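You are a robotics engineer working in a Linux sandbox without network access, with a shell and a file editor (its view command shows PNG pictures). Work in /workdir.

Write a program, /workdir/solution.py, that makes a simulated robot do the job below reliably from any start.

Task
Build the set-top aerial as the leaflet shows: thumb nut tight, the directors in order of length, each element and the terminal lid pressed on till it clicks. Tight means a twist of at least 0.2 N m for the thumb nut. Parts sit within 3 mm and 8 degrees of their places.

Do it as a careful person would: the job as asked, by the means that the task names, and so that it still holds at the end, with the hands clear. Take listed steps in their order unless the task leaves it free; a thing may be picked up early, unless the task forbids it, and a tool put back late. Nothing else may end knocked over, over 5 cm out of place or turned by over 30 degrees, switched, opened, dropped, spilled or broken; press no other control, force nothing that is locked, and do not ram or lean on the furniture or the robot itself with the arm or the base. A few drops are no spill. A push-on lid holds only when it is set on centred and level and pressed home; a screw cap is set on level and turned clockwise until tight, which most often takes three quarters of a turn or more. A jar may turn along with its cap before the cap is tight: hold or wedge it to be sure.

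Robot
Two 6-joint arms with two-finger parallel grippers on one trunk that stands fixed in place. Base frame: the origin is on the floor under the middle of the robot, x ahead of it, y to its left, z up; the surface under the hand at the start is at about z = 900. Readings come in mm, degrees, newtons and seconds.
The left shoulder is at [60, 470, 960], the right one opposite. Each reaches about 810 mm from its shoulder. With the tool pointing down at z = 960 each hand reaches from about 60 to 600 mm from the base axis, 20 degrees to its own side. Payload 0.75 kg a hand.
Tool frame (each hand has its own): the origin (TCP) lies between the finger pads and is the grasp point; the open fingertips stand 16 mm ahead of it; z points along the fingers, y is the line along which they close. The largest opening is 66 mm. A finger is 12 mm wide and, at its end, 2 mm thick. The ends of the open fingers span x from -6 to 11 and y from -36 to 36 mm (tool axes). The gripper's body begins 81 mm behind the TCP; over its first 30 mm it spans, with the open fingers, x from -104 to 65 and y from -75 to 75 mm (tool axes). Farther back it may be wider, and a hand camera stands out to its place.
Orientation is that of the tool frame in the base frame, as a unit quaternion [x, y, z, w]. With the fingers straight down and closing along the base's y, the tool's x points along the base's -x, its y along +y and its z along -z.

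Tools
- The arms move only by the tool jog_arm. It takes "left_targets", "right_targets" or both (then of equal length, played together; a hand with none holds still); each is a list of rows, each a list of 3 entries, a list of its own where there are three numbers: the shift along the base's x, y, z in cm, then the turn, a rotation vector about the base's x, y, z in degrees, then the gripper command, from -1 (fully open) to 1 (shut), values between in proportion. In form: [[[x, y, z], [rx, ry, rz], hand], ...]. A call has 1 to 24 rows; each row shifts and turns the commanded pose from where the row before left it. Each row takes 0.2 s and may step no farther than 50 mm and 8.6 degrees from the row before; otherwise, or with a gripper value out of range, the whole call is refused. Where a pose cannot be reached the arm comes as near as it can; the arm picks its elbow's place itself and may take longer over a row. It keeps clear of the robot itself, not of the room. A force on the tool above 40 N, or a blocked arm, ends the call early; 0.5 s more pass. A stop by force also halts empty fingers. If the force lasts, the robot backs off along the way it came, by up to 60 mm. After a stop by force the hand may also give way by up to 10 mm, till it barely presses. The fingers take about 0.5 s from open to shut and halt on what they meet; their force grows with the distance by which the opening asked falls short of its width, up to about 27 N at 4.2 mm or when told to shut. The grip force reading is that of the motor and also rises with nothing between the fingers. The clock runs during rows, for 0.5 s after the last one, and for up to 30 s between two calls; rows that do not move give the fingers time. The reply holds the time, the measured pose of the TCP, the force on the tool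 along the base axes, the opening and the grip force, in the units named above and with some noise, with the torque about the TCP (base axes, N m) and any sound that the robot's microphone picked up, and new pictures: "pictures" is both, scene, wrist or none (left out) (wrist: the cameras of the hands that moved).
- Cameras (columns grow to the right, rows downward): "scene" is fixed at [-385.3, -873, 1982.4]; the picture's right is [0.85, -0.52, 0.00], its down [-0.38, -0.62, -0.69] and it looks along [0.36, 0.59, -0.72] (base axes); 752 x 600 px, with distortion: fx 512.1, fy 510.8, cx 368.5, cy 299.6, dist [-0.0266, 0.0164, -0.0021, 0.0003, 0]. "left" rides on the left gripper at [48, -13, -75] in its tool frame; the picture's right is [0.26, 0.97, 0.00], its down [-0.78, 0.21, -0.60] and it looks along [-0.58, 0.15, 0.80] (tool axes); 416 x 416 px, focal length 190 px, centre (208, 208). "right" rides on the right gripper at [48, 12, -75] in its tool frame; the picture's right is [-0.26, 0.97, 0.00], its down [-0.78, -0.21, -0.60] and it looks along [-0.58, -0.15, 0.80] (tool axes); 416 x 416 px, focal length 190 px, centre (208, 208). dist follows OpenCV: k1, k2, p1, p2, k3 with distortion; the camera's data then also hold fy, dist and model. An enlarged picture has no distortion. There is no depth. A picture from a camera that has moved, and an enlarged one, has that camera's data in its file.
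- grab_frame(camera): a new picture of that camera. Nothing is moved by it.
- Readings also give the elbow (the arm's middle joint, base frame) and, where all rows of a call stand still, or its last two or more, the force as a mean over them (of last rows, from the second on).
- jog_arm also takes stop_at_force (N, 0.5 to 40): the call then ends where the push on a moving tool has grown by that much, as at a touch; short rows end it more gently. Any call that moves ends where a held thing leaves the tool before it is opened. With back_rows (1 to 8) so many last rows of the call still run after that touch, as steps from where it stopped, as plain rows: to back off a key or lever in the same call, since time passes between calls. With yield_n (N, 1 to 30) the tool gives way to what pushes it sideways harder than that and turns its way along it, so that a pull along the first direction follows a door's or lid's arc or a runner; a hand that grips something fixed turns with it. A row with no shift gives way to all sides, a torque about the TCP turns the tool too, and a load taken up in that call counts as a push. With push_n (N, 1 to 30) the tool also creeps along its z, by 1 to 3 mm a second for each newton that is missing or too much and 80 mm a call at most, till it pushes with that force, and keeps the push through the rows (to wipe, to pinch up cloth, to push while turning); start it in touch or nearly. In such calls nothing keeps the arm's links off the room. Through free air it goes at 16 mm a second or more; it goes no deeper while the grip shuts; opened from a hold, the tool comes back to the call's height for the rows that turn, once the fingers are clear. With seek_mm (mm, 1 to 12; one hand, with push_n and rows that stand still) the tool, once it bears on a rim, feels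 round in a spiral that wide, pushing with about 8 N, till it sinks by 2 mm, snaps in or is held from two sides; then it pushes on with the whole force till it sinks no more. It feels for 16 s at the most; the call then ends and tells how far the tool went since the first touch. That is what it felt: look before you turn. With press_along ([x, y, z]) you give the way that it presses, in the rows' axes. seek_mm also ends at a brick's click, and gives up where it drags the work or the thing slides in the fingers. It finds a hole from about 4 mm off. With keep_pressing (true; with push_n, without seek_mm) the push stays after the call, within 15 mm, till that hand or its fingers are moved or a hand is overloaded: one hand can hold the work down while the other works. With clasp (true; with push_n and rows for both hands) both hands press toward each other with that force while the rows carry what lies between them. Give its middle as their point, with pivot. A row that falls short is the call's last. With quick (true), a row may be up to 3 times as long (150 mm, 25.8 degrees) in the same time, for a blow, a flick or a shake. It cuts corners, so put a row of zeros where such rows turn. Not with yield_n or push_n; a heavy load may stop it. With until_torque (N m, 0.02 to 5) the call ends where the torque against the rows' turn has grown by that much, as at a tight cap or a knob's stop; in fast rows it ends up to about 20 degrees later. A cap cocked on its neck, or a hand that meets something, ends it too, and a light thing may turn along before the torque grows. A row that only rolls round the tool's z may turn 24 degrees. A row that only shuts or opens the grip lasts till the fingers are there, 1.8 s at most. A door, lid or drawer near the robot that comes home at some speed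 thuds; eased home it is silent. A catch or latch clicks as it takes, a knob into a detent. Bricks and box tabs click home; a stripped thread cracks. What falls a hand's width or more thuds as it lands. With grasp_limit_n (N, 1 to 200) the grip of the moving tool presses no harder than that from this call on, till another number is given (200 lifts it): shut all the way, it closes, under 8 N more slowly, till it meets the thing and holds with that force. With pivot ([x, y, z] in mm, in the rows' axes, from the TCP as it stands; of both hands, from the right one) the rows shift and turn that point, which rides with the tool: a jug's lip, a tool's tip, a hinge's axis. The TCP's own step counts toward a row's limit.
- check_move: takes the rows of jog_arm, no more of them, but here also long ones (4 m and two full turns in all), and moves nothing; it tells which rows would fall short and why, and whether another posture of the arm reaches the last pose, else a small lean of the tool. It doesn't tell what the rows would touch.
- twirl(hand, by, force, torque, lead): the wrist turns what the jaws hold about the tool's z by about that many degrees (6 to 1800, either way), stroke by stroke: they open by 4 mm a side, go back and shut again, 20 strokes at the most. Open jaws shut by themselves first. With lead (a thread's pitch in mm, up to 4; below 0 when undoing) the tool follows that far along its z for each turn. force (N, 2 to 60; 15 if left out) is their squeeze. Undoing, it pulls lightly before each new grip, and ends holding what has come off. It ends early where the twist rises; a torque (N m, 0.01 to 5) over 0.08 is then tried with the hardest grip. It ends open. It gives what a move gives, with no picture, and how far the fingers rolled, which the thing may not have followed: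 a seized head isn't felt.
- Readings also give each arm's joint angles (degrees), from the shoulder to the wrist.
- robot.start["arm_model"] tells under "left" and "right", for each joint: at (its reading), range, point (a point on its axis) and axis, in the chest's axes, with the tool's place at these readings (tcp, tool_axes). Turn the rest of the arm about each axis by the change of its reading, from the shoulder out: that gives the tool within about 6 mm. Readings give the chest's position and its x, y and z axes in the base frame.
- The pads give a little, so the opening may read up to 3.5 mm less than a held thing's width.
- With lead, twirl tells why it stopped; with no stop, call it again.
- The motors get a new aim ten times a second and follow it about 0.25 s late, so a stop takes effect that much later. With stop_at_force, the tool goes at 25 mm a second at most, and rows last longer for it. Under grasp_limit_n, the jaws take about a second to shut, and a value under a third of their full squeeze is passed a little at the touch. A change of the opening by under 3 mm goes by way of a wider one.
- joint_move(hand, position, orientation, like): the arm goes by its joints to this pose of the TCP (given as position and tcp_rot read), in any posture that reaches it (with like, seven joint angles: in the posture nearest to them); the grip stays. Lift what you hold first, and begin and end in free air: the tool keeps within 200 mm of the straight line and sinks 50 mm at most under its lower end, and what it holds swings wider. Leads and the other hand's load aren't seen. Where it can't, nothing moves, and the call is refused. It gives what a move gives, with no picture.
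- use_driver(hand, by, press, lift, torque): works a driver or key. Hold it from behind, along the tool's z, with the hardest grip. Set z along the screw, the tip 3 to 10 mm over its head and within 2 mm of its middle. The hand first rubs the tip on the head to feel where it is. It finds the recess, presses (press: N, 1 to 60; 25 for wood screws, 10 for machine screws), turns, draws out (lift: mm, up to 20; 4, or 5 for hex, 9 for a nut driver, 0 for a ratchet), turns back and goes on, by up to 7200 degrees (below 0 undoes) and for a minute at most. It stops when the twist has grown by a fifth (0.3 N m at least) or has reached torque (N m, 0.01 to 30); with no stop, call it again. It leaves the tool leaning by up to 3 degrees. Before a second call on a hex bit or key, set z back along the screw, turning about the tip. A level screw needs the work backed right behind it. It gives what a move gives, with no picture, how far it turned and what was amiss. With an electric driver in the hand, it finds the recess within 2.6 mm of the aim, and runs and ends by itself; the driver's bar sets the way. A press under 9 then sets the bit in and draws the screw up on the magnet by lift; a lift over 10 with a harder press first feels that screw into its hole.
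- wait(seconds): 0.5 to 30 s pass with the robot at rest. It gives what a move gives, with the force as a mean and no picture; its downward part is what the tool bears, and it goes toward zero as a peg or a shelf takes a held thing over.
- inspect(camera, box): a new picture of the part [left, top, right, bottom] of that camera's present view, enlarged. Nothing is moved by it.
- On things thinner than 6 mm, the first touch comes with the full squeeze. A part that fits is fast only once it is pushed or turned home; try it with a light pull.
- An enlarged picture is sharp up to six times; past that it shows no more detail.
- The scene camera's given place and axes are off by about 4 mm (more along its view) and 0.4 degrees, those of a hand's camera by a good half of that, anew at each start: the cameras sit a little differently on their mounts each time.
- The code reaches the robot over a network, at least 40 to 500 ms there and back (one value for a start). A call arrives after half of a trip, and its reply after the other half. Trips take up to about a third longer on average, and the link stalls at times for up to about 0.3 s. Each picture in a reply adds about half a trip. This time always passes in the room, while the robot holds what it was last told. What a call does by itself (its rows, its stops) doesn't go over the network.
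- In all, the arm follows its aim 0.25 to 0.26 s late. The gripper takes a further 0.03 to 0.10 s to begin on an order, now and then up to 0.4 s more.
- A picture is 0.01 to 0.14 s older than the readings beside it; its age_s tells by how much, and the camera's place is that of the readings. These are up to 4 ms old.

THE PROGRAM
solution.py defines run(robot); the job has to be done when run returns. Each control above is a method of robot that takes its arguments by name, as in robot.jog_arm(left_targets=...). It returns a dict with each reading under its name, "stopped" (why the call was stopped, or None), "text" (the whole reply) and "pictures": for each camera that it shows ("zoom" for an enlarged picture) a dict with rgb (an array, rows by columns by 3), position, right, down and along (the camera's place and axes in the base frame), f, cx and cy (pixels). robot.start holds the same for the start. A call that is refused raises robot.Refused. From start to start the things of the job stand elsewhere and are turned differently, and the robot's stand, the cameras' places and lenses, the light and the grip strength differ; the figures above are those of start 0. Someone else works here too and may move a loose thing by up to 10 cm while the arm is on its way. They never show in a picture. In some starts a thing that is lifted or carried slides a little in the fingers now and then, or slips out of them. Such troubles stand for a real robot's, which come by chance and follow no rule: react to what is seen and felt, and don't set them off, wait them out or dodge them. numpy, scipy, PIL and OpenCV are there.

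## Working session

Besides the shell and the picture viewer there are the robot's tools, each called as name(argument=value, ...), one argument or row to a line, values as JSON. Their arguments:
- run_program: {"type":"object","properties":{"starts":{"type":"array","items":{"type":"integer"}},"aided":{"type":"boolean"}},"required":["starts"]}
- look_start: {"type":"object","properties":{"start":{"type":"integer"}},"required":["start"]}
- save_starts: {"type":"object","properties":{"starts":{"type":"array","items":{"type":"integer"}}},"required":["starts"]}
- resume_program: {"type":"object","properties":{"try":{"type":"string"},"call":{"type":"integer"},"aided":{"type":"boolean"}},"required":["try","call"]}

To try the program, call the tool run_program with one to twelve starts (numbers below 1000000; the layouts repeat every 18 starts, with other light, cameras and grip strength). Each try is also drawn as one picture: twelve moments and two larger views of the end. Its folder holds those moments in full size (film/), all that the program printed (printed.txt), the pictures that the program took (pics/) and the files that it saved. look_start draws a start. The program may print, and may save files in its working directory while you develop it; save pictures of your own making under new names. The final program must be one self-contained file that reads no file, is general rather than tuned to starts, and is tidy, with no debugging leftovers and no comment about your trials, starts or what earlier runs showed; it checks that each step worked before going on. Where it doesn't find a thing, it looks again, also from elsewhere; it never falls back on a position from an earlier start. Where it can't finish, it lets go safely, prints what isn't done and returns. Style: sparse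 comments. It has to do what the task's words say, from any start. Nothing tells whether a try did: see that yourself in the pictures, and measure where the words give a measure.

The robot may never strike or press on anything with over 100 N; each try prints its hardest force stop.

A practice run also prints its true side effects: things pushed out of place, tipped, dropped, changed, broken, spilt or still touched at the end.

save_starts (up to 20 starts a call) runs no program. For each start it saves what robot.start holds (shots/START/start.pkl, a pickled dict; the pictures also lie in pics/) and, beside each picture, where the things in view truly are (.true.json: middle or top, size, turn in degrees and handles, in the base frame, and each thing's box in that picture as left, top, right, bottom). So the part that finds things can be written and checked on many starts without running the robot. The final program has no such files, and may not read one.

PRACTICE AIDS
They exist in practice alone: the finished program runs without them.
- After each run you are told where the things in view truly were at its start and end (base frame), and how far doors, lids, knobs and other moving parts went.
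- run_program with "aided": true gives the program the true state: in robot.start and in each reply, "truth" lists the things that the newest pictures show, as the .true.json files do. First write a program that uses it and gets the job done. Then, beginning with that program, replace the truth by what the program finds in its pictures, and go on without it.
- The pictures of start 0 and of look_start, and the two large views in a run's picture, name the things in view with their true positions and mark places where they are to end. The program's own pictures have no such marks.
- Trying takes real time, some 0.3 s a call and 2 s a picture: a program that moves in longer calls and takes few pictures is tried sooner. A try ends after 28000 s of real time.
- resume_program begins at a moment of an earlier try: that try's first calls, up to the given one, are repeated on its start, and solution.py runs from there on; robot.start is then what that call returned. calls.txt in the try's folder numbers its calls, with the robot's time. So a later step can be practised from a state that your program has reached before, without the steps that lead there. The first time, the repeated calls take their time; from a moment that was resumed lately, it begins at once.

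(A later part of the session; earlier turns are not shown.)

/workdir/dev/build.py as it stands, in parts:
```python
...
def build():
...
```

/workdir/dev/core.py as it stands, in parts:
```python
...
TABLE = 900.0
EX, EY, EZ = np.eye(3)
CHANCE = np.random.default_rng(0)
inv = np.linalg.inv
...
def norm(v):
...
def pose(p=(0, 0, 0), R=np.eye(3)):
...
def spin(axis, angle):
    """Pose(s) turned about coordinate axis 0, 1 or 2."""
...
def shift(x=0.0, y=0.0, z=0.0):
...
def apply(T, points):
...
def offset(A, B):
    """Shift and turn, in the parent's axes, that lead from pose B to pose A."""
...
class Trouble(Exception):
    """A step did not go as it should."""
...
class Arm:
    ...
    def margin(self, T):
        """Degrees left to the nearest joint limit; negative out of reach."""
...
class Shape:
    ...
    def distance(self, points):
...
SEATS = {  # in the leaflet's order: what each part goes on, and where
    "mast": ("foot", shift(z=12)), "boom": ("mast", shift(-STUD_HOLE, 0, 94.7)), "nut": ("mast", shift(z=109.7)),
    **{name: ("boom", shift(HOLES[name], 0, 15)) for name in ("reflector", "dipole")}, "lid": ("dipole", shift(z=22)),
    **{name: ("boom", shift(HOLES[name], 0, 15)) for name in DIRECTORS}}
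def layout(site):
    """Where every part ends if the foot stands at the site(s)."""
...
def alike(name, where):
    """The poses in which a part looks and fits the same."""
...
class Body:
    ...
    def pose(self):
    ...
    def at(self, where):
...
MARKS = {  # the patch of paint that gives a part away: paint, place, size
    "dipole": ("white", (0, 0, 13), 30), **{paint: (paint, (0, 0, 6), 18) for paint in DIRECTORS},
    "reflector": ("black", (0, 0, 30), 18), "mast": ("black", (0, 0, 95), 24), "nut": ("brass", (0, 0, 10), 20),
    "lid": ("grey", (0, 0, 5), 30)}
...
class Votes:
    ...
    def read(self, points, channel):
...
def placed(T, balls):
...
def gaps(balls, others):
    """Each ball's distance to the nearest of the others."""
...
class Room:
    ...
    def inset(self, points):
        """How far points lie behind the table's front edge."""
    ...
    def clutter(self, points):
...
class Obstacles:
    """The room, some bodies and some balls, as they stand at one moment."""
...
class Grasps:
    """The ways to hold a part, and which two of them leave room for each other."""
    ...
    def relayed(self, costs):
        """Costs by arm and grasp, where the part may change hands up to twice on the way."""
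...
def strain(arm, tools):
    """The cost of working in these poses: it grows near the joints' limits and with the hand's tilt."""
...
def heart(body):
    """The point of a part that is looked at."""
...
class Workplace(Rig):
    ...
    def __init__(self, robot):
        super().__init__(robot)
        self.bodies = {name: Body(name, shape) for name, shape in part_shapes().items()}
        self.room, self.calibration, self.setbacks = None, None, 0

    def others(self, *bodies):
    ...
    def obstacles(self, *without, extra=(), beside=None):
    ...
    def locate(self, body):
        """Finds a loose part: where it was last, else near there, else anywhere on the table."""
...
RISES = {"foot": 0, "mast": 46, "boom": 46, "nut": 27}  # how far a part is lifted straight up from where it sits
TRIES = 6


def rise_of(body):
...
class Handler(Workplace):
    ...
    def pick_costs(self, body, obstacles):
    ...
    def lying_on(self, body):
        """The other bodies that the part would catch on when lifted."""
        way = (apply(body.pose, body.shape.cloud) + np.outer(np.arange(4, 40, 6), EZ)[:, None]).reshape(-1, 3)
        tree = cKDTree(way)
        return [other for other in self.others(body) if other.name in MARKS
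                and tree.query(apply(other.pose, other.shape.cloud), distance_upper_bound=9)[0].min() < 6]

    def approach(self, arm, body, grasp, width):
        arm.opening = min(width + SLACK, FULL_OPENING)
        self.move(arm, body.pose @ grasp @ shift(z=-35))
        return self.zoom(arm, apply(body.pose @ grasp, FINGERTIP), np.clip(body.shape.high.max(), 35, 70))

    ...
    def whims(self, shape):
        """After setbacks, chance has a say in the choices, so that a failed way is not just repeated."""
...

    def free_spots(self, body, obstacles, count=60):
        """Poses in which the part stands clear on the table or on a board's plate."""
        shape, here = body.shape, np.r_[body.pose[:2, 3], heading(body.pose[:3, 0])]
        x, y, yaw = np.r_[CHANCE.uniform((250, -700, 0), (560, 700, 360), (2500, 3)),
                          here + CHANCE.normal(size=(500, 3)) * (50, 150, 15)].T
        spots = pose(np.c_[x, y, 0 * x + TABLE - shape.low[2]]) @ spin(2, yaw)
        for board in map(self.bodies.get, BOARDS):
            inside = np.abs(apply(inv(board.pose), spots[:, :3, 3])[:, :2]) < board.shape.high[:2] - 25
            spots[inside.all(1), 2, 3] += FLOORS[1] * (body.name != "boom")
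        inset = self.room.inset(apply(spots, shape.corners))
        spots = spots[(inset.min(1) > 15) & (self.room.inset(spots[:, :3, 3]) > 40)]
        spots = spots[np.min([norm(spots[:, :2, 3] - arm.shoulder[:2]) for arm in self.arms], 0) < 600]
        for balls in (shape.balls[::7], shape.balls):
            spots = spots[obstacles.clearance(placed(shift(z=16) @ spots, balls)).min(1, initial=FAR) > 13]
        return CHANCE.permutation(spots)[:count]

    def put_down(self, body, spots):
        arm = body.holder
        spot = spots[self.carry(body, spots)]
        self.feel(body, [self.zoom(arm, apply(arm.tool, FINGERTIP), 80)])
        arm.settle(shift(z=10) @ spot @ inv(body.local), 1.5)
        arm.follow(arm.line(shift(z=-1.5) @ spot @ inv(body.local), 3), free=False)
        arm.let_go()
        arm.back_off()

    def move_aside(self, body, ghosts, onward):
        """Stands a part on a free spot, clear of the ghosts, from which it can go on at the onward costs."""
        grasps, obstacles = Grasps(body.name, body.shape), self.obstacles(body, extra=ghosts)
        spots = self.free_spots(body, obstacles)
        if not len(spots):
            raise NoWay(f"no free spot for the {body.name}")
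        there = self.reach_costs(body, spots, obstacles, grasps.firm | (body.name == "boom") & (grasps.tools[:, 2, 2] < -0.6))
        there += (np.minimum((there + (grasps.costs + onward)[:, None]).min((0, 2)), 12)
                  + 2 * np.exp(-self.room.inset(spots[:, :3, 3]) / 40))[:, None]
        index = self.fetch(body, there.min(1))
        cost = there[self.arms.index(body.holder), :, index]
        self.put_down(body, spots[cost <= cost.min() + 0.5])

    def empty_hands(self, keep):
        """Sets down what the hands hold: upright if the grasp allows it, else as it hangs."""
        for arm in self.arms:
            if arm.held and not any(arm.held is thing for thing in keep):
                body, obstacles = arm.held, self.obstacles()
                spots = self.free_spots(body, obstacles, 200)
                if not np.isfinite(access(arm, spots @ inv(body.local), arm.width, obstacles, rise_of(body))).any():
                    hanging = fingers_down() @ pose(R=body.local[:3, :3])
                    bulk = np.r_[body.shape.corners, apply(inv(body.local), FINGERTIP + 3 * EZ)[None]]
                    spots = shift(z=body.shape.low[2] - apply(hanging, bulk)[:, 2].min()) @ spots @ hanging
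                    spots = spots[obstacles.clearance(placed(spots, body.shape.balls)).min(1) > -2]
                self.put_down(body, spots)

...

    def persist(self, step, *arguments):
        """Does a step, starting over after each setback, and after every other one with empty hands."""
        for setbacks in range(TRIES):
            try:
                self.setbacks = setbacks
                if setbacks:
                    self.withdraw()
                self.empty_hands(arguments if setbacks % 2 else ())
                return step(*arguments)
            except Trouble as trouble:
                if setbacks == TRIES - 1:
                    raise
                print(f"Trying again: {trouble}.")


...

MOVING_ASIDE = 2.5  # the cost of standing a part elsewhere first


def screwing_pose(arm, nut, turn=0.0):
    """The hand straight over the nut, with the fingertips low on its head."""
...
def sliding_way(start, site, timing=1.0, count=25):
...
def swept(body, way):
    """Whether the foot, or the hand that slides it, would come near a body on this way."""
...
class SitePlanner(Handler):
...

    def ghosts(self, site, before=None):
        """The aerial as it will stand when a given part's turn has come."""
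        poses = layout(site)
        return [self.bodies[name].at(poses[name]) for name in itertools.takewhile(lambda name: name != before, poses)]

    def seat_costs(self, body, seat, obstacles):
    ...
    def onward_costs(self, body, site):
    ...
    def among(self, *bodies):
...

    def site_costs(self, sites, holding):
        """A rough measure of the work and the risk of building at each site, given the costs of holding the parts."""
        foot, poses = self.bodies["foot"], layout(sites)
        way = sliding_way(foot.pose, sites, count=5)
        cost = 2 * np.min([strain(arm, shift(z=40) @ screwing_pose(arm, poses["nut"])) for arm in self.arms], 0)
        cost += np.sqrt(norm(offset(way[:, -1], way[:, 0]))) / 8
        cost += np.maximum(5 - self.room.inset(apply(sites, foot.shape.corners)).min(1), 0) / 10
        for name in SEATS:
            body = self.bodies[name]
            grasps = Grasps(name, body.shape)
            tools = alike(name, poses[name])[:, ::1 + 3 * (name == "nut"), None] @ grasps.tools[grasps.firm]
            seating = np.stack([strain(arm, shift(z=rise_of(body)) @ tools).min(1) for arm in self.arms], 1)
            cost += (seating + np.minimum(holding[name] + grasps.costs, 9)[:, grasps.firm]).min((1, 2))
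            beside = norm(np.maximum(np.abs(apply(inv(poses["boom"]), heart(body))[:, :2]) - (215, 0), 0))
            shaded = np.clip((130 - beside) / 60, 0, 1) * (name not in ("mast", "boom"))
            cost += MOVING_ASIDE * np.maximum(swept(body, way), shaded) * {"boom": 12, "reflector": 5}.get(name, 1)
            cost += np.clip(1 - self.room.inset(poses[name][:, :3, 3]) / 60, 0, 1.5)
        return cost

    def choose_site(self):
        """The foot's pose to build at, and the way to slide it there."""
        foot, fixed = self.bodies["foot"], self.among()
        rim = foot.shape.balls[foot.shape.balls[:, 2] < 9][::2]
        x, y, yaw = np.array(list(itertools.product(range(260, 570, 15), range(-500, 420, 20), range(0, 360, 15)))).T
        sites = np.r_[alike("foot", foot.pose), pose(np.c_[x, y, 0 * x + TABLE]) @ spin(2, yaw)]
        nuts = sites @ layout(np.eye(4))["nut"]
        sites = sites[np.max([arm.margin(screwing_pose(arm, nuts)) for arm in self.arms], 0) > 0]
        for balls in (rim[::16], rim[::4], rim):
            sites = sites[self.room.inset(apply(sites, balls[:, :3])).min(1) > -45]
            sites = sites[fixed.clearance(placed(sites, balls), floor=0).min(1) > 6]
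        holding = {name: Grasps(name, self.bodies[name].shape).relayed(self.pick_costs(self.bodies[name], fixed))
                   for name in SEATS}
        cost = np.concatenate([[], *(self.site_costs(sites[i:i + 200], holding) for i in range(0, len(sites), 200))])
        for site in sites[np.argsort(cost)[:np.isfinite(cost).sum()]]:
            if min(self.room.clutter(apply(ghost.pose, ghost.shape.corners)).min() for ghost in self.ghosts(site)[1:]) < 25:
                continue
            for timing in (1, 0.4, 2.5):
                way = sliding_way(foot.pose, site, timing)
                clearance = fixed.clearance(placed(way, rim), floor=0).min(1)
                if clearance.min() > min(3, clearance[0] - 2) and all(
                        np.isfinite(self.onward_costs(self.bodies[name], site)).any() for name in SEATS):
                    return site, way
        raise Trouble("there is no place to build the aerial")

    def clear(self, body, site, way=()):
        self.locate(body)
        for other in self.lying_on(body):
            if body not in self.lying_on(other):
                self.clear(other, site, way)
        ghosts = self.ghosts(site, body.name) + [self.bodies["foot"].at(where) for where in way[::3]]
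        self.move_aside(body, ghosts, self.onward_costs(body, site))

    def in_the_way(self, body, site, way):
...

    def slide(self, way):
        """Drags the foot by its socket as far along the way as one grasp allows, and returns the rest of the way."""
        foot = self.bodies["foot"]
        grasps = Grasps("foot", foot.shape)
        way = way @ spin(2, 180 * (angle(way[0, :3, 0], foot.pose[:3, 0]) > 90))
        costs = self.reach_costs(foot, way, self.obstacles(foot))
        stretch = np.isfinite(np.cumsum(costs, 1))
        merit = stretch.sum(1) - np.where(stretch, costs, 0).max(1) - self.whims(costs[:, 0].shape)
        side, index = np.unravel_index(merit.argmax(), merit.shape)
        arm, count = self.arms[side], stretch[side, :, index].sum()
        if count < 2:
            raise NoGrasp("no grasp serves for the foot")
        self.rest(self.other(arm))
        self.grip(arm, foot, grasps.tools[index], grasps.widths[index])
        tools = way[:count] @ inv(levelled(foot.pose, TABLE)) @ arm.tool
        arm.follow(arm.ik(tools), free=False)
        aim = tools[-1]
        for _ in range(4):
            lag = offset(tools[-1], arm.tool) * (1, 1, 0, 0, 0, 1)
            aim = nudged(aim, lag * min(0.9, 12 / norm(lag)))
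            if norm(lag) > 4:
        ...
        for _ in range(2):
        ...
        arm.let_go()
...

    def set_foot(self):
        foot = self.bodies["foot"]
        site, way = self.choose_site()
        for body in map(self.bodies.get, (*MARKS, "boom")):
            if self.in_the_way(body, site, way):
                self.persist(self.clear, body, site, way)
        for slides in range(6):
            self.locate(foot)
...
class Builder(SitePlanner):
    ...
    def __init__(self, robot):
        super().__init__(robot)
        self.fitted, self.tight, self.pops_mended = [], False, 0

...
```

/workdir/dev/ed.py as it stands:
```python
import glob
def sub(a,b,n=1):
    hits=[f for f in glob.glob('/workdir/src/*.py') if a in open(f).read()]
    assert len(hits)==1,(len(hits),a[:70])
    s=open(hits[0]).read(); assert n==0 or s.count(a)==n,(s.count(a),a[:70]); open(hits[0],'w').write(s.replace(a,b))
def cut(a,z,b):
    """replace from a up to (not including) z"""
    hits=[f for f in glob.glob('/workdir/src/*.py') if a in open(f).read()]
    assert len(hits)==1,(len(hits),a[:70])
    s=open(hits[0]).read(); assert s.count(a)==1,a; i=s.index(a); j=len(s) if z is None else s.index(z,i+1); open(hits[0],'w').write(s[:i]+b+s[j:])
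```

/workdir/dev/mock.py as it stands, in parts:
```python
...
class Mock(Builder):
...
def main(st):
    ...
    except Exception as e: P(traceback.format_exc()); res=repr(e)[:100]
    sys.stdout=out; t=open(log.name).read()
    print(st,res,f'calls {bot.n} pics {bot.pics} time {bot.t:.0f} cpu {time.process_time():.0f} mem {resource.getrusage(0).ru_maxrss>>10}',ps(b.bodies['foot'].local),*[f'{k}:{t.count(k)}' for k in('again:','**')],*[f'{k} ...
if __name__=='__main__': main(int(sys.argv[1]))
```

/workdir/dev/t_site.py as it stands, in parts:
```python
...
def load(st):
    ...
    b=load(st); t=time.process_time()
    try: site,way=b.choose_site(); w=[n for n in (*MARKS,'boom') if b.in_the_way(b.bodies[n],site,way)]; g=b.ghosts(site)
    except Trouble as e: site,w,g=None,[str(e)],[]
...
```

View /workdir/tmp/a.png

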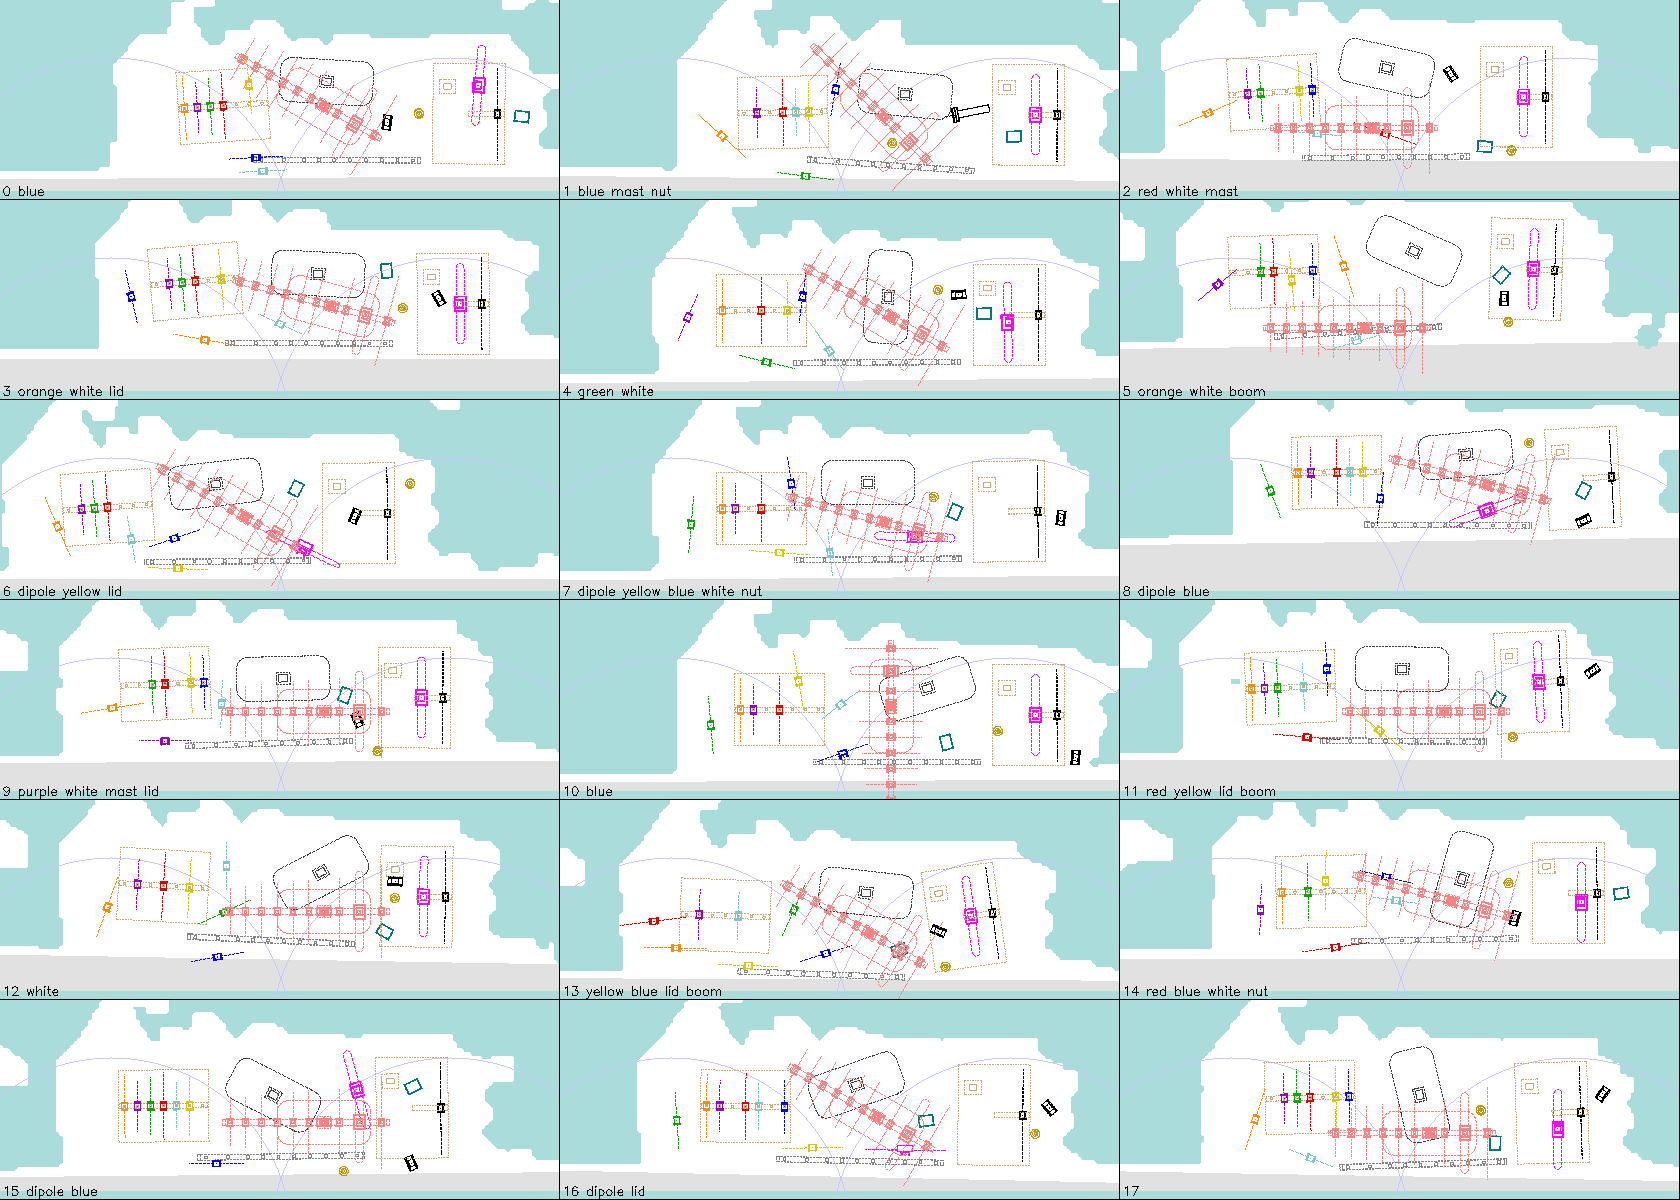

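```bash
cd /workdir/dev && cat > t.py <<'E'
from t_site import *
b=load(5); f=Mock.site_costs; C=[];S=[]
def g(s,sites,h): c=f(s,sites,h); C.append(c);S.append(sites); return c
Mock.site_costs=g; o=Mock.onward_costs
def h(s,body,site):
    r=o(s,body,site)
    if not np.isfinite(r).any(): print('x',ps(site),body.name)
    return r
Mock.onward_costs=h
b.choose_site(); C=np.concatenate(C);S=np.concatenate(S); print(len(C),np.isfinite(C).sum())
for i in np.argsort(C)[:12]: print(ps(S[i]),C[i].round(1),swept(b.bodies['boom'],sliding_way(b.bodies['foot'].pose,S[i])))
print(ps(b.bodies['boom'].pose))
site=shift(455,-160,900)@spin(2,90)
for site in [shift(455,-160,900)@spin(2,90),shift(455,-160,900)@spin(2,75),shift(440,-140,900)@spin(2,90),shift(470,-200,900)@spin(2,90)]:
  k=np.argmin(norm(offset(S,site))); print(ps(S[k]),C[k],[a.margin(shift(z=z)@screwing_pose(a,layout(site)['nut'])).round() for a in b.arms for z in (0,40)],[(n,o(b,b.bodies[n],site).min().round(1)) for n in SEATS])
E
python t.py | sed 's/np.float64//g' | tail -30
```

```text
924 471
(470.0 -200.0 900.0 y180 t0.0) 40.2 False
(485.0 -200.0 900.0 y180 t0.0) 41.4 False
(455.0 -180.0 900.0 y-165 t0.0) 41.6 False
(440.0 -180.0 900.0 y-165 t0.0) 41.9 False
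(425.0 -180.0 900.0 y-165 t0.0) 42.8 False
(395.0 -220.0 900.0 y-120 t0.0) 47.1 False
(410.0 -200.0 900.0 y-165 t0.0) 47.4 False
(440.0 -200.0 900.0 y-165 t0.0) 47.5 False
(455.0 -200.0 900.0 y-165 t0.0) 47.7 False
(455.0 -220.0 900.0 y-165 t0.0) 47.7 False
(425.0 -220.0 900.0 y-135 t0.0) 47.8 False
(425.0 -200.0 900.0 y-165 t0.0) 47.9 False
(354.7 119.1 901.3 y-87 t1.1)
(455.0 -120.0 900.0 y135 t0.0) inf [(-99.0), (-99.0), (20.0), (6.0)] [('mast', (0.0)), ('boom', (0.1)), ('nut', (0.1)), ('reflector', (0.0)), ('dipole', (0.3)), ('lid', (0.1)), ('red', (0.3)), ('orange', (0.5)), ('yellow', (0.6)), ('green', (0.7)), ('blue', (0.8)), ('purple', (0.7)), ('white', (0.5))]
(425.0 -140.0 900.0 y30 t0.0) inf [(-99.0), (-99.0), (20.0), (6.0)] [('mast', (0.0)), ('boom', (0.1)), ('nut', (0.0)), ('reflector', (0.0)), ('dipole', (0.2)), ('lid', (0.0)), ('red', (0.3)), ('orange', (0.5)), ('yellow', (0.7)), ('green', (0.8)), ('blue', (0.8)), ('purple', (0.7)), ('white', (0.7))]
(440.0 -100.0 900.0 y90 t0.0) inf [(-99.0), (-99.0), (20.0), (5.0)] [('mast', (0.0)), ('boom', (0.1)), ('nut', (0.1)), ('reflector', (0.0)), ('dipole', (0.3)), ('lid', (0.1)), ('red', (0.3)), ('orange', (0.5)), ('yellow', (0.6)), ('green', (0.8)), ('blue', (0.7)), ('purple', (0.6)), ('white', (0.5))]
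(470.0 -140.0 900.0 y150 t0.0) inf [(-99.0), (-99.0), (25.0), (14.0)] [('mast', (0.0)), ('boom', (0.1)), ('nut', (0.0)), ('reflector', (0.0)), ('dipole', (0.3)), ('lid', (0.1)), ('red', (0.3)), ('orange', (0.4)), ('yellow', (0.5)), ('green', (0.6)), ('blue', (0.8)), ('purple', (0.8)), ('white', (0.7))]
```

```bash
cd /workdir/dev && python - <<'E'
from ed import *
sub('''MOVING_ASIDE = 2.5  # the cost of standing a part elsewhere first

''','''def aside_cost(body):
    """The cost of standing a part elsewhere first."""
    return {"boom": 10, "reflector": 12}.get(body.name, 2.5)

''')
sub('''MOVING_ASIDE * np.maximum(swept(body, way), shaded) * {"boom": 12, "reflector": 5}.get(name, 1)''','''aside_cost(body) * np.maximum(swept(body, way), shaded)''')
cut('''    def choose_site(self):''','''    def slide(self, way):''','''    def rough_sites(self):
        """Poses of the foot to build at, the likeliest first, each with a way to slide it there."""
        foot, fixed = self.bodies["foot"], self.among()
        rim = foot.shape.balls[foot.shape.balls[:, 2] < 9][::2]
        x, y, yaw = CHANCE.uniform((260, -500, 0), (570, 420, 360), (40000, 3)).T
        sites = np.r_[alike("foot", foot.pose), pose(np.c_[x, y, 0 * x + TABLE]) @ spin(2, yaw)]
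        nuts = sites @ layout(np.eye(4))["nut"]
        sites = sites[np.max([arm.margin(screwing_pose(arm, nuts)) for arm in self.arms], 0) > 0]
        for balls in (rim[::16], rim[::4], rim):
            sites = sites[self.room.inset(apply(sites, balls[:, :3])).min(1) > -30]
            sites = sites[fixed.clearance(placed(sites, balls), floor=0).min(1) > 6]
        holding = {name: Grasps(name, self.bodies[name].shape).relayed(self.pick_costs(self.bodies[name], fixed))
                   for name in SEATS}
        cost = np.concatenate([[], *(self.site_costs(sites[i:i + 200], holding) for i in range(0, len(sites), 200))])
        while np.isfinite(cost).any():
            site = sites[cost.argmin()]
            cost[cost.argmin()] = np.inf
            if min(self.room.clutter(apply(ghost.pose, ghost.shape.corners)).min() for ghost in self.ghosts(site)[1:]) < 25:
                continue
            for timing in (1, 0.4, 2.5):
                way = sliding_way(foot.pose, site, timing)
                clearance = fixed.clearance(placed(way, rim), floor=0).min(1)
                if clearance.min() > min(3, clearance[0] - 2):
                    yield site, way
                    cost[norm(offset(sites, site) * (1, 1, 0, 0, 0, 2)) < 35] = np.inf
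                    break

    def burdens(self, body, site, way):
        """The cost of getting a part to its seat from where it lies, and the cost if it is moved aside first."""
        boom, onward = self.bodies["boom"], self.onward_costs(body, site) + Grasps(body.name, body.shape).costs
        now, later = ((self.pick_costs(body, self.among(*ghosts)) + onward).min()
                      for ghosts in ([], self.ghosts(site, body.name)))
        if swept(body, way) or body in self.lying_on(boom):
            later = np.inf
        if body is boom and later > now + aside_cost(body) and not len(
                self.free_spots(body, self.obstacles(body, extra=self.ghosts(site, "boom", way)))):
            return later, np.inf
        return later, min(now, onward.min() + 9) + aside_cost(body)

    def choose_site(self):
        """The foot's pose to build at, the way to slide it there, and the parts to move aside first."""
        parts, options = [self.bodies[name] for name in (*MARKS, "boom")], []
        for site, way in itertools.islice(self.rough_sites(), 40):
            burdens = np.array([self.burdens(body, site, way) for body in parts])
            cost = burdens.min(1).sum() + site_trouble(self, site) + 0.3 * len(options) + 4 * self.whims(())
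            if np.isfinite(cost):
                options.append((cost, site, way, list(itertools.compress(parts, burdens.argmin(1)))))
            if len(options) == 7:
                break
        if not options:
            raise Trouble("there is no place to build the aerial")
        return min(options, key=lambda option: option[0])[1:]

    def blockers(self, body, onward):
        """The loose parts that have to go before this one can be picked up."""
        covering = [other for other in self.lying_on(body) if body not in self.lying_on(other)]
        loose = sorted((other for other in self.others(body, *self.fitted, *covering) if other.name in MARKS),
                       key=lambda other: norm(apply(other.pose, other.shape.cloud) - heart(body)).min())
        costs = [(self.pick_costs(body, self.obstacles(body, *covering, *loose[:count])) + onward).min()
                 + 2 * sum(map(aside_cost, loose[:count])) for count in range(3)]
        return covering + loose[:np.argmin(costs)]

    def uncover(self, body, site, way=(), waiting=()):
        """Finds a part and takes away what lies on it or crowds it."""
        self.locate(body)
        if not body.holder:
            for other in self.blockers(body, self.onward_costs(body, site)):
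                if other not in waiting:
                    self.clear(other, site, way, [*waiting, body])
                    self.locate(body)

    def clear(self, body, site, way=(), waiting=()):
        self.uncover(body, site, way, waiting)
        self.move_aside(body, self.ghosts(site, body.name, way), self.onward_costs(body, site))

''')
sub('''site_trouble(self, site)''','''self.site_strain(site[None])[0]''')
sub('''    def ghosts(self, site, before=None):
        """The aerial as it will stand when a given part's turn has come."""
        poses = layout(site)
        return [self.bodies[name].at(poses[name]) for name in itertools.takewhile(lambda name: name != before, poses)]
''','''    def ghosts(self, site, before=None, way=()):
        """The aerial as it will stand when a given part's turn has come, and the foot on its way."""
        poses = itertools.takewhile(lambda item: item[0] != before, layout(site).items())
        return [self.bodies[name].at(where) for name, where in [*poses, *(("foot", where) for where in way[::3])]]
''')
sub('''    def site_costs(self, sites, holding):
        """A rough measure of the work and the risk of building at each site, given the costs of holding the parts."""
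        foot, poses = self.bodies["foot"], layout(sites)
        way = sliding_way(foot.pose, sites, count=5)
        cost = 2 * np.min([strain(arm, shift(z=40) @ screwing_pose(arm, poses["nut"])) for arm in self.arms], 0)
        cost += np.sqrt(norm(offset(way[:, -1], way[:, 0]))) / 8
        cost += np.maximum(5 - self.room.inset(apply(sites, foot.shape.corners)).min(1), 0) / 10
''','''    def site_strain(self, sites):
        """The cost of sliding the foot to each site, of turning the nut there, and of working near the table's edge."""
        foot, poses = self.bodies["foot"], layout(sites)
        way = sliding_way(foot.pose, sites, count=2)
        cost = 2 * np.min([strain(arm, shift(z=40) @ screwing_pose(arm, poses["nut"])) for arm in self.arms], 0)
        cost += np.sqrt(norm(offset(way[:, -1], way[:, 0]))) / 8
        cost += np.maximum(5 - self.room.inset(apply(sites, foot.shape.corners)).min(1), 0) / 10
        return cost + sum(np.clip(1 - self.room.inset(poses[name][:, :3, 3]) / 80, 0, 2) for name in SEATS)

    def site_costs(self, sites, holding):
        """A rough measure of the work and the risk of building at each site, given the costs of holding the parts."""
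        cost, poses, way = self.site_strain(sites), layout(sites), sliding_way(self.bodies["foot"].pose, sites, count=5)
''')
sub('''            cost += np.clip(1 - self.room.inset(poses[name][:, :3, 3]) / 60, 0, 1.5)
''','')
sub('''        site, way = self.choose_site()
        for body in map(self.bodies.get, (*MARKS, "boom")):
            if self.in_the_way(body, site, way):
                self.persist(self.clear, body, site, way)
''','''        site, way, in_the_way = self.choose_site()
        for body, where in [(body, heart(body)) for body in in_the_way]:
            if norm(heart(body) - where) < 15 or swept(body, way):
                self.persist(self.clear, body, site, way, tries=4)
''')
sub('''def persist(self, step, *arguments):''','''def persist(self, step, *arguments, tries=8):''')
sub('''for setbacks in range(TRIES):''','''for setbacks in range(tries):''')
sub('''setbacks == TRIES - 1''','''setbacks == tries - 1''')
sub('''
TRIES = 6
''','''
''')
sub('''            self.locate(body)
            for other in self.lying_on(body):
                self.clear(other, site)
                self.locate(body)
''','''            self.uncover(body, site)
''')
sub('''self.room, self.calibration, self.setbacks = None, None, 0''','''self.room, self.calibration, self.fitted, self.setbacks = None, None, [], 0''')
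sub('''self.fitted, self.tight, self.pops_mended = [], False, 0''','''self.tight, self.pops_mended = False, 0''')
sub('''        return [other for other in self.others(body) if other.name in MARKS
''','''        return [other for other in self.others(body, *self.fitted) if other.name in MARKS
''')
sub('''here + CHANCE.normal(size=(500, 3)) * (50, 150, 15)].T''','''here + CHANCE.normal(size=(1000, 3)) ** (3, 1, 3) * (20, 200, 4)].T''')
sub('''        return CHANCE.permutation(spots)[:count]
''','''        hearts = [np.r_[heart(other), 0] for other in self.others(body, *self.fitted) if other.name in SEATS]
        elbow_room = gaps(placed(spots, shape.balls), np.array([np.zeros(4), *hearts])).min(1, initial=45)
        return spots[np.argsort(CHANCE.uniform(0, 10, len(spots)) - elbow_room)[:min(count, len(spots) // 2 + 1)]]
''')
sub('''                  + 2 * np.exp(-self.room.inset(spots[:, :3, 3]) / 40))[:, None]''','''                  + 3 * np.exp(-self.room.inset(spots[:, :3, 3]) / 50) + norm(spots[:, :3, 3] - body.middle) / 800)[:, None]''')
s=open('t_site.py').read()
s=s.replace("site,way=b.choose_site(); w=[n for n in (*MARKS,'boom') if b.in_the_way(b.bodies[n],site,way)];","site,way,w=b.choose_site(); w=[x.name for x in w];")
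open('t_site.py','w').write(s)
E
cat > mocks <<'E'
#!/bin/sh
cd /workdir/dev; python build.py; echo ${@:-$(seq 0 17)} | tr ' ' '\n' | xargs -P2 -I{} sh -c 'sleep 0.$(( {} % 2 * 7 )); timeout 400 python mock.py {} 2>&1 | tail -3'
E
chmod +x mocks; cat build.py; ./mocks
```

```text
import glob,sys
def build():
    s=''.join(open(f).read() for f in sorted(glob.glob('/workdir/src/[a-z]_*.py')))
    open('/workdir/dev/core.py','w').write(s); return s
if __name__=='__main__': build()
1 ok calls 367 pics 128 time 1060 cpu 64 mem 232 (448.7 -173.1 900.0 y70 t0.1) again::0 **:0 hand_over:red,ora,yel,gre move_aside:mas
0 ok calls 365 pics 124 time 1106 cpu 66 mem 244 (416.0 -114.1 900.0 y67 t0.2) again::0 **:0 hand_over:red,ora,gre move_aside:blu
3 ok calls 431 pics 146 time 1278 cpu 63 mem 246 (414.2 -135.5 900.0 y82 t0.2) again::1 **:0 hand_over:red,ora,ora,yel,gre move_aside:ora,whi,lid,ora
2 ok calls 390 pics 136 time 1159 cpu 98 mem 263 (368.2 -81.1 899.9 y92 t0.2) again::0 **:2 hand_over:boo,red,ora,yel move_aside:red,mas,lid
4 ok calls 331 pics 120 time 979 cpu 59 mem 243 (403.6 -140.8 899.9 y60 t0.2) again::0 **:0 hand_over:red move_aside:gre,whi
5 ok calls 367 pics 132 time 1067 cpu 61 mem 269 (389.1 -94.2 899.9 y88 t0.1) again::0 **:0 hand_over:whi,whi,red move_aside:ora,whi,boo
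7 ok calls 373 pics 128 time 1137 cpu 63 mem 268 (394.7 -108.8 900.0 y69 t0.1) again::0 **:0 hand_over:red,ora move_aside:dip,yel,whi
8 ok calls 402 pics 138 time 1205 cpu 64 mem 210 (469.2 -252.5 900.0 y88 t0.2) again::0 **:0 hand_over:red,ora,yel,gre move_aside:dip,blu,blu
6 NoGrasp('no grasp serves for the yellow') calls 26 pics 72 time 158 cpu 180 mem 201 (486.6 181.1 900.0 y-83 t0.2) again::31 **:6 hand_over:dip move_aside:dip,yel,yel,yel,yel,yel,yel,yel,yel,yel,yel,yel,yel,yel,yel,yel,yel,yel,yel,yel,yel,yel,yel,yel,yel,yel,yel,yel,yel,yel,yel,yel,yel
10 ok calls 382 pics 138 time 1089 cpu 65 mem 269 (403.7 -140.5 899.2 y60 t0.8) again::0 **:0 hand_over:blu,red,ora move_aside:blu,whi,lid,blu
9 ok calls 399 pics 140 time 1164 cpu 111 mem 245 (405.2 -124.2 899.8 y95 t0.7) again::0 **:0 hand_over:red,ora,yel move_aside:pur,whi,mas,lid,boo
11 ok calls 426 pics 150 time 1228 cpu 72 mem 262 (420.4 -122.8 899.8 y85 t0.5) again::0 **:0 hand_over:boo,boo,red,ora,gre move_aside:red,yel,lid,red,yel
12 ok calls 371 pics 130 time 1107 cpu 54 mem 253 (414.3 -135.6 900.1 y82 t0.8) again::0 **:2 hand_over:boo,red,ora,blu move_aside:whi,lid
Still running in the background as job /tmp/bash_jobs.1000/906ac552b98d (pid 7206).
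```

```bash
sleep 120; tail -5 /tmp/bash_jobs.1000/906ac552b98d/stdout; cd /workdir; grep -h '\*\*' tmp/mock{2,6,12}.txt | head; grep -B12 'again:' tmp/mock3.txt | cut -c1-130 | grep -v rest;  grep '^  = \(yellow\|boom\)' runs/024_start6/log.txt;  grep '^  = \(foot\|boom\|fittings\)' runs/025_start{9,10,12}/log.txt
```

```text
14 ok calls 385 pics 134 time 1175 cpu 66 mem 243 (449.3 -145.7 899.6 y83 t0.9) again::0 **:0 hand_over:ora move_aside:red,blu,whi,nut,whi
13 NoWay('no free spot for the boom') calls 91 pics 92 time 281 cpu 130 mem 183 (461.6 -69.6 900.1 y83 t0.5) again::31 **:5 hand_over:yel,yel move_aside:yel,gre,blu,boo,boo,boo,boo,lid,boo,boo,boo,boo,whi,boo,boo,boo,boo,boo,boo,boo,boo,boo,boo,boo,boo,boo,boo,boo,boo,boo,boo,boo,boo,boo,boo,boo,boo
15 ok calls 390 pics 140 time 1166 cpu 52 mem 267 (372.0 -126.4 899.4 y87 t0.8) again::0 **:0 hand_over:blu,blu,red,ora,yel,gre move_aside:dip,blu
16 ok calls 388 pics 132 time 1186 cpu 46 mem 269 (387.3 -106.7 899.9 y66 t0.6) again::0 **:0 hand_over:dip,red,ora move_aside:dip,lid,ref
17 ok calls 343 pics 122 time 1021 cpu 48 mem 245 (355.6 -83.8 899.2 y95 t1.0) again::0 **:2 hand_over:red move_aside:yel,nut,lid
**out of view [ 103.6 -368.8]
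**out of view [ 103.6 -368.8]
    try: r=f(self,*a,**k)
    try: r=f(self,*a,**k)
    try: r=f(self,*a,**k)
    try: r=f(self,*a,**k)
    try: r=f(self,*a,**k)
    try: r=f(self,*a,**k)
**out of view [  98.5 -300.2]
**out of view [  98.5 -300.2]
>persist fit_part orange
> fetch orange <(2, 360)>
>  grip right orange (0.0 9.5 14.9 y-90 t140.0) 18
      grasp right (0.0 9.5 14.9 y-90 t140.0) 18 tilt 40
<  grip right orange (0.0 9.5 14.9 y-90 t140.0) 18 ->  (417.2 38.7 907.5 y86 t0.0) s0.60  
< fetch orange <(2, 360)> -> 4  
> insert orange
>  carry orange <(2, 4, 4)>
!  carry orange <(2, 4, 4)> :: no free way for the right arm
! insert orange :: no free way for the right arm
Trying again: no free way for the right arm.
  = boom (271.3 147.9 902.4 y-89 t2.9) 0.61 [true d[-3.3  2.9  2.4] y-90 t0.0]
  = yellow (251.7 285.3 908.7 y178 t2.8) 0.54 [true d[-3.4  2.4 -0.3] y-3 t0.0]
runs/025_start9/log.txt:  = foot (501.6 -6.9 899.9 y91 t0.7) 0.46 [true d[-5.1  0.1  0.9] y-89 t0.0]
runs/025_start9/log.txt:  = boom (321.8 32.5 899.7 y-88 t1.7) 0.64 [true d[-4.4 -0.5 -0.3] y-88 t0.0]
runs/025_start9/log.txt:  = fittings board (449.0 -370.7 900.0 y-90 t0.1) 0.61 [true d[-6.  -0.7  0. ] y-90 t0.0]
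runs/025_start10/log.txt:  = foot (474.0 -240.3 899.8 y-73 t0.6) 0.55 [true d[-3.7 -0.3  0.8] y-73 t0.0]
runs/025_start10/log.txt:  = boom (270.0 -155.5 899.9 y-90 t0.1) 0.62 [true d[-5.  -0.6 -0.1] y-90 t0.0]
runs/025_start10/log.txt:  = fittings board (400.2 -521.2 900.1 y-90 t0.2) 0.65 [true old d[-4.8 -1.2  0.1] y-90 t0.0]
runs/025_start12/log.txt:  = foot (518.0 -111.8 899.9 y117 t0.9) 0.55 [true d[ 0.3 -7.7  0.9] y118 t0.0]
runs/025_start12/log.txt:  = boom (330.6 27.4 899.8 y-93 t4.0) 0.62 [true d[ 2.1 -4.6 -0.2] y-92 t0.0]
runs/025_start12/log.txt:  = fittings board (451.6 -377.0 899.9 y-91 t0.0) 0.61 [true old d[-3.4 -7.  -0.1] y-90 t0.0]
```

```bash
cd /workdir/dev && python - <<'E'
from ed import *
cut('''        way = (apply(body.pose, body.shape.cloud) + np.outer(np.arange(4, 40, 6)''','''    def approach(''','''        lifted = inv(pose(np.outer(np.arange(4, 40, 3), EZ)) @ body.pose)
        return [other for other in self.others(body, *self.fitted) if other.name in MARKS
                and norm(other.middle - body.middle) < norm(other.shape.high) + norm(body.shape.high)
                and body.shape.distance(apply(lifted @ other.pose, other.shape.cloud)).min() < 0.5]

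''')
E
python build.py; cat > t.py <<'E'
from t_site import *
np.set_printoptions(precision=1,linewidth=250)
for st,site in [(12,shift(414,-135.6,900)@spin(2,82)),(2,shift(368,-81,900)@spin(2,92))]:
  b=load(st); boom=b.bodies['boom']; G=Grasps('boom',boom.shape); print(ps(boom.pose))
  seat=b.seat_costs(boom,layout(site)['boom'],Obstacles(b.room,b.ghosts(site,'boom')))
  for nm,c in(('now',b.pick_costs(boom,b.among())),('later',b.pick_costs(boom,b.among(*b.ghosts(site,'boom')))),('seat',seat)):
    for side in (0,1): print(nm.ljust(6),side,' '.join('-' if x==np.inf else str(min(9,int(x*3))) for x in c[side,G.firm].reshape(2,-1,2).transpose(0,2,1).ravel()))
E
python t.py; sed -n '/^def fitted/,/^def polished/p' ../src/h_find.py; python - <<'E'
import pickle
s=pickle.load(open('/workdir/runs/025_start12/start.pkl','rb')); print(s['arm_model']['left']['range'])
E
```

```text
(330.6 27.4 899.8 y-93 t4.0)
now    0 3 2 2 1 1 1 1 3 - - 3 2 2 1 1 1 - - - - 3 2 2 1 1 1 2 - - - 3 2 2 1 1 2 - - - -
now    1 - - - - - - 1 2 2 3 - - - - - 2 2 2 2 3 - - - - - 2 1 2 2 3 - - - - 2 2 2 2 2 3
later  0 3 2 2 1 1 1 1 3 - - 3 2 2 1 1 1 - - - - 3 2 2 1 1 1 2 - - - 3 2 2 1 1 2 - - - -
later  1 - - - - - - 1 2 2 3 - - - - - 2 2 2 2 3 - - - - - 2 1 2 2 3 - - - - 2 2 2 2 2 3
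seat   0 - - - - - - - - - - - - - - - - - - - - - - - - - - - - - - - - - - - - - - - 2
seat   1 0 0 0 0 0 - - - - - 0 0 0 0 - - - - - - 0 0 0 0 1 - - - - - 0 0 0 2 - - - - - -
(283.0 41.9 902.5 y-89 t0.3)
now    0 - - 1 0 0 0 0 1 - - - 0 0 0 0 0 1 - - - - - 1 0 0 0 0 1 - - - 0 0 0 0 0 - - - -
now    1 - - - - - - 0 0 0 2 - - - - - 1 0 1 2 3 - - - - - 1 0 0 0 2 - - - - 1 1 0 1 2 3
later  0 - - 1 0 0 0 0 1 - - - 0 0 0 0 0 1 - - - - - 1 1 1 2 2 4 - - - 1 1 1 1 1 - - - -
later  1 - - - - - - 0 0 0 - - - - - - 1 0 1 - - - - - - - 2 1 2 - - - - - - 2 2 - - - -
seat   0 - - - - - - - - 0 0 - - - - - - - 0 0 0 - - - - - - - - 0 0 - - - - - - 1 0 0 0
seat   1 0 0 0 0 0 - - - - - 0 0 0 0 - - - - - - 0 0 0 0 1 - - - - - 0 0 0 - - - - - - -
def fitted(body, where, views, others, reaches=(3, 1.5)):
    guess = body.at(where)
    fit([guess], sharpest(views, guess.middle, 4), others, reaches, leeway=(10, 10, 10, 2, 2, 10))
    core = apply(guess.local, body.shape.skin[::6] - 2.5 * body.shape.normals[::6])
    overlap = sum(np.mean(other.shape.distance(apply(inv(other.pose), core)) < -0.5) for other in others)
    rated(guess).score -= overlap
    if body.name == "boom":
        guess.score += 0.3 * holes_shown(guess, views) + 0.15 * (guess.local[2, 2] > 0.9)
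    return guess


def polished(body, views, others):
[[-175.0, 175.0], [-104.0, 70.0], [0.0, 0.0], [2.0, 178.0], [-175.0, 175.0], [-105.0, 126.0], [-175.0, 175.0]]
```

```bash
cd /workdir; for s in 8 11 16; do echo "-- $s"; grep '^== \|clear [a-z]* \|< *put_down\|again' tmp/mock$s.txt | grep -v '^< *clear\|persist' | sed 's/  */ /g; s/<([0-9, ]*)>//g; s/call.*//' | cut -c1-100 | head -21; done
```

```text
-- 8
== set_foot 
> clear dipole (469.2 -252.5 900.0 y88 t0.0) 
< put_down dipole  -> (508.2 -460.5 915.5 y38 t0.0) s0.60 
> clear blue (469.2 -252.5 900.0 y88 t0.0) 
< put_down blue  -> (421.1 19.7 907.5 y83 t0.0) s0.60 
== fit_part_mast 
== fit_part_boom 
> clear blue (469.2 -252.5 900.0 y88 t0.2) [] [boom]
< put_down blue  -> (421.7 -1.3 907.5 y68 t0.0) s0.60 
== fit_part_nut 
== tighten 
== fit_part_reflector 
== fit_part_dipole 
== fit_part_lid 
== fit_part_red 
== fit_part_orange 
== fit_part_yellow 
== fit_part_green 
== fit_part_blue 
== fit_part_purple 
== fit_part_white 
-- 11
== set_foot 
> clear red (420.4 -122.8 900.0 y85 t0.0) 
< put_down red  -> (343.9 268.1 907.5 y2 t0.0) s0.60 
> clear yellow (420.4 -122.8 900.0 y85 t0.0) 
< put_down yellow  -> (407.5 83.2 907.5 y77 t0.0) s0.60 
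> clear lid (420.4 -122.8 900.0 y85 t0.0) 
< put_down lid  -> (433.2 -509.9 904.5 y-85 t0.0) s0.60 
== fit_part_mast 
== fit_part_boom 
> clear red (420.4 -122.8 899.8 y85 t0.5) [] [boom]
< put_down red  -> (345.4 249.9 907.5 y2 t0.0) s0.60 
> clear yellow (420.4 -122.8 899.8 y85 t0.5) [] [boom]
< put_down yellow  -> (416.3 85.4 907.5 y87 t0.0) s0.60 
== fit_part_nut 
== tighten 
== fit_part_reflector 
== fit_part_dipole 
== fit_part_lid 
== fit_part_red 
== fit_part_orange 
== fit_part_yellow 
-- 16
== set_foot 
> clear dipole (387.2 -106.8 900.0 y66 t0.0) 
< put_down dipole  -> (362.4 -375.9 915.5 y48 t0.0) s0.60 
> clear lid (387.2 -106.8 900.0 y66 t0.0) 
< put_down lid  -> (506.6 -442.6 912.5 y43 t0.0) s0.60 
== fit_part_mast 
== fit_part_boom 
== fit_part_nut 
> clear reflector (387.3 -106.7 899.9 y66 t0.6) [] [nut]
< put_down reflector  -> (340.8 -466.4 915.5 y51 t0.0) s0.60 
== tighten 
== fit_part_reflector 
== fit_part_dipole 
== fit_part_lid 
== fit_part_red 
== fit_part_orange 
== fit_part_yellow 
== fit_part_green 
== fit_part_blue 
== fit_part_purple 
== fit_part_white 
```

```bash
cd /workdir/dev && python - <<'E'
from ed import *
cut('''        for balls in (shape.balls[::7], shape.balls):
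            spots = spots[obstacles''','''    def put_down(''','''        parts, everything = self.obstacles(body, *boards, extra=ghosts), self.obstacles(body)
        for balls in (shape.balls[::7], shape.balls):
            spots = spots[parts.clearance(placed(spots, balls), floor=0).min(1, initial=FAR) > 14]
            spots = spots[everything.clearance(placed(shift(z=10) @ spots, balls)).min(1, initial=FAR) > 7.5]
        hearts = [np.r_[heart(other), 0] for other in self.others(body, *boards)]
        elbow_room = gaps(placed(spots, shape.balls), np.array(hearts)).min(1, initial=55)
        return CHANCE.permutation(spots[elbow_room > 0.8 * elbow_room.max(initial=0)])[:count]

''')
sub('''    def free_spots(self, body, obstacles, count=60):''','''    def free_spots(self, body, ghosts=(), count=60):''')
sub('''        for board in map(self.bodies.get, BOARDS):
            inside''','''        boards = [self.bodies[name] for name in BOARDS]
        for board in boards:
            inside''')
sub('''self.free_spots(body, obstacles)''','''self.free_spots(body, ghosts)''')
sub('''self.free_spots(body, obstacles, 200)''','''self.free_spots(body, count=200)''')
sub('''        if body is boom and later > now + aside_cost(body) and not len(
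                self.free_spots(body, self.obstacles(body, extra=self.ghosts(site, "boom", way)))):
''','''        if body is boom and later > now + aside_cost(body) and len(self.free_spots(body, self.ghosts(site, "boom", way))) < 4:
''')
s=open('mock.py').read()
s=s.replace("t=open(log.name).read()","t=open(log.name).read().replace('**k','')").replace("""if l[:1]=='>' and f' {k} ' in l) for""","""if l[:1]=='>' and f' {k} ' in l)[:50] for""")
open('mock.py','w').write(s)
E
./mocks 5 6 8 11 13 16
```

```text
6 Trouble('the fingers have no hold on the nut') calls 177 pics 64 time 505 cpu 47 mem 268 (411.0 113.8 900.0 y71 t0.2) again::7 **:16 hand_over:dip move_aside:dip,lid,ref
5 ok calls 376 pics 148 time 1061 cpu 94 mem 282 (447.9 -164.5 899.9 y176 t0.1) again::4 **:2 hand_over:whi,whi,red,ora,yel move_aside:ora,whi,boo,boo,boo,boo,boo
8 ok calls 410 pics 146 time 1242 cpu 58 mem 228 (469.2 -252.5 900.0 y88 t0.2) again::1 **:0 hand_over:dip,blu,dip,red,ora,yel,gre move_aside:dip,dip,blu
11 ok calls 397 pics 138 time 1147 cpu 104 mem 251 (420.4 -122.8 899.8 y85 t0.5) again::0 **:0 hand_over:boo,boo,red,ora,gre move_aside:red,yel,lid
13 NoWay('no free spot for the boom') calls 91 pics 92 time 282 cpu 146 mem 181 (461.6 -69.6 900.1 y83 t0.5) again::31 **:0 hand_over:yel,yel move_aside:yel,gre,blu,boo,boo,boo,boo,whi,boo,boo,boo,boo,bo
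16 ok calls 377 pics 132 time 1138 cpu 60 mem 269 (387.3 -106.7 899.9 y66 t0.6) again::0 **:0 hand_over:dip,red,ora move_aside:dip,lid,ref
```

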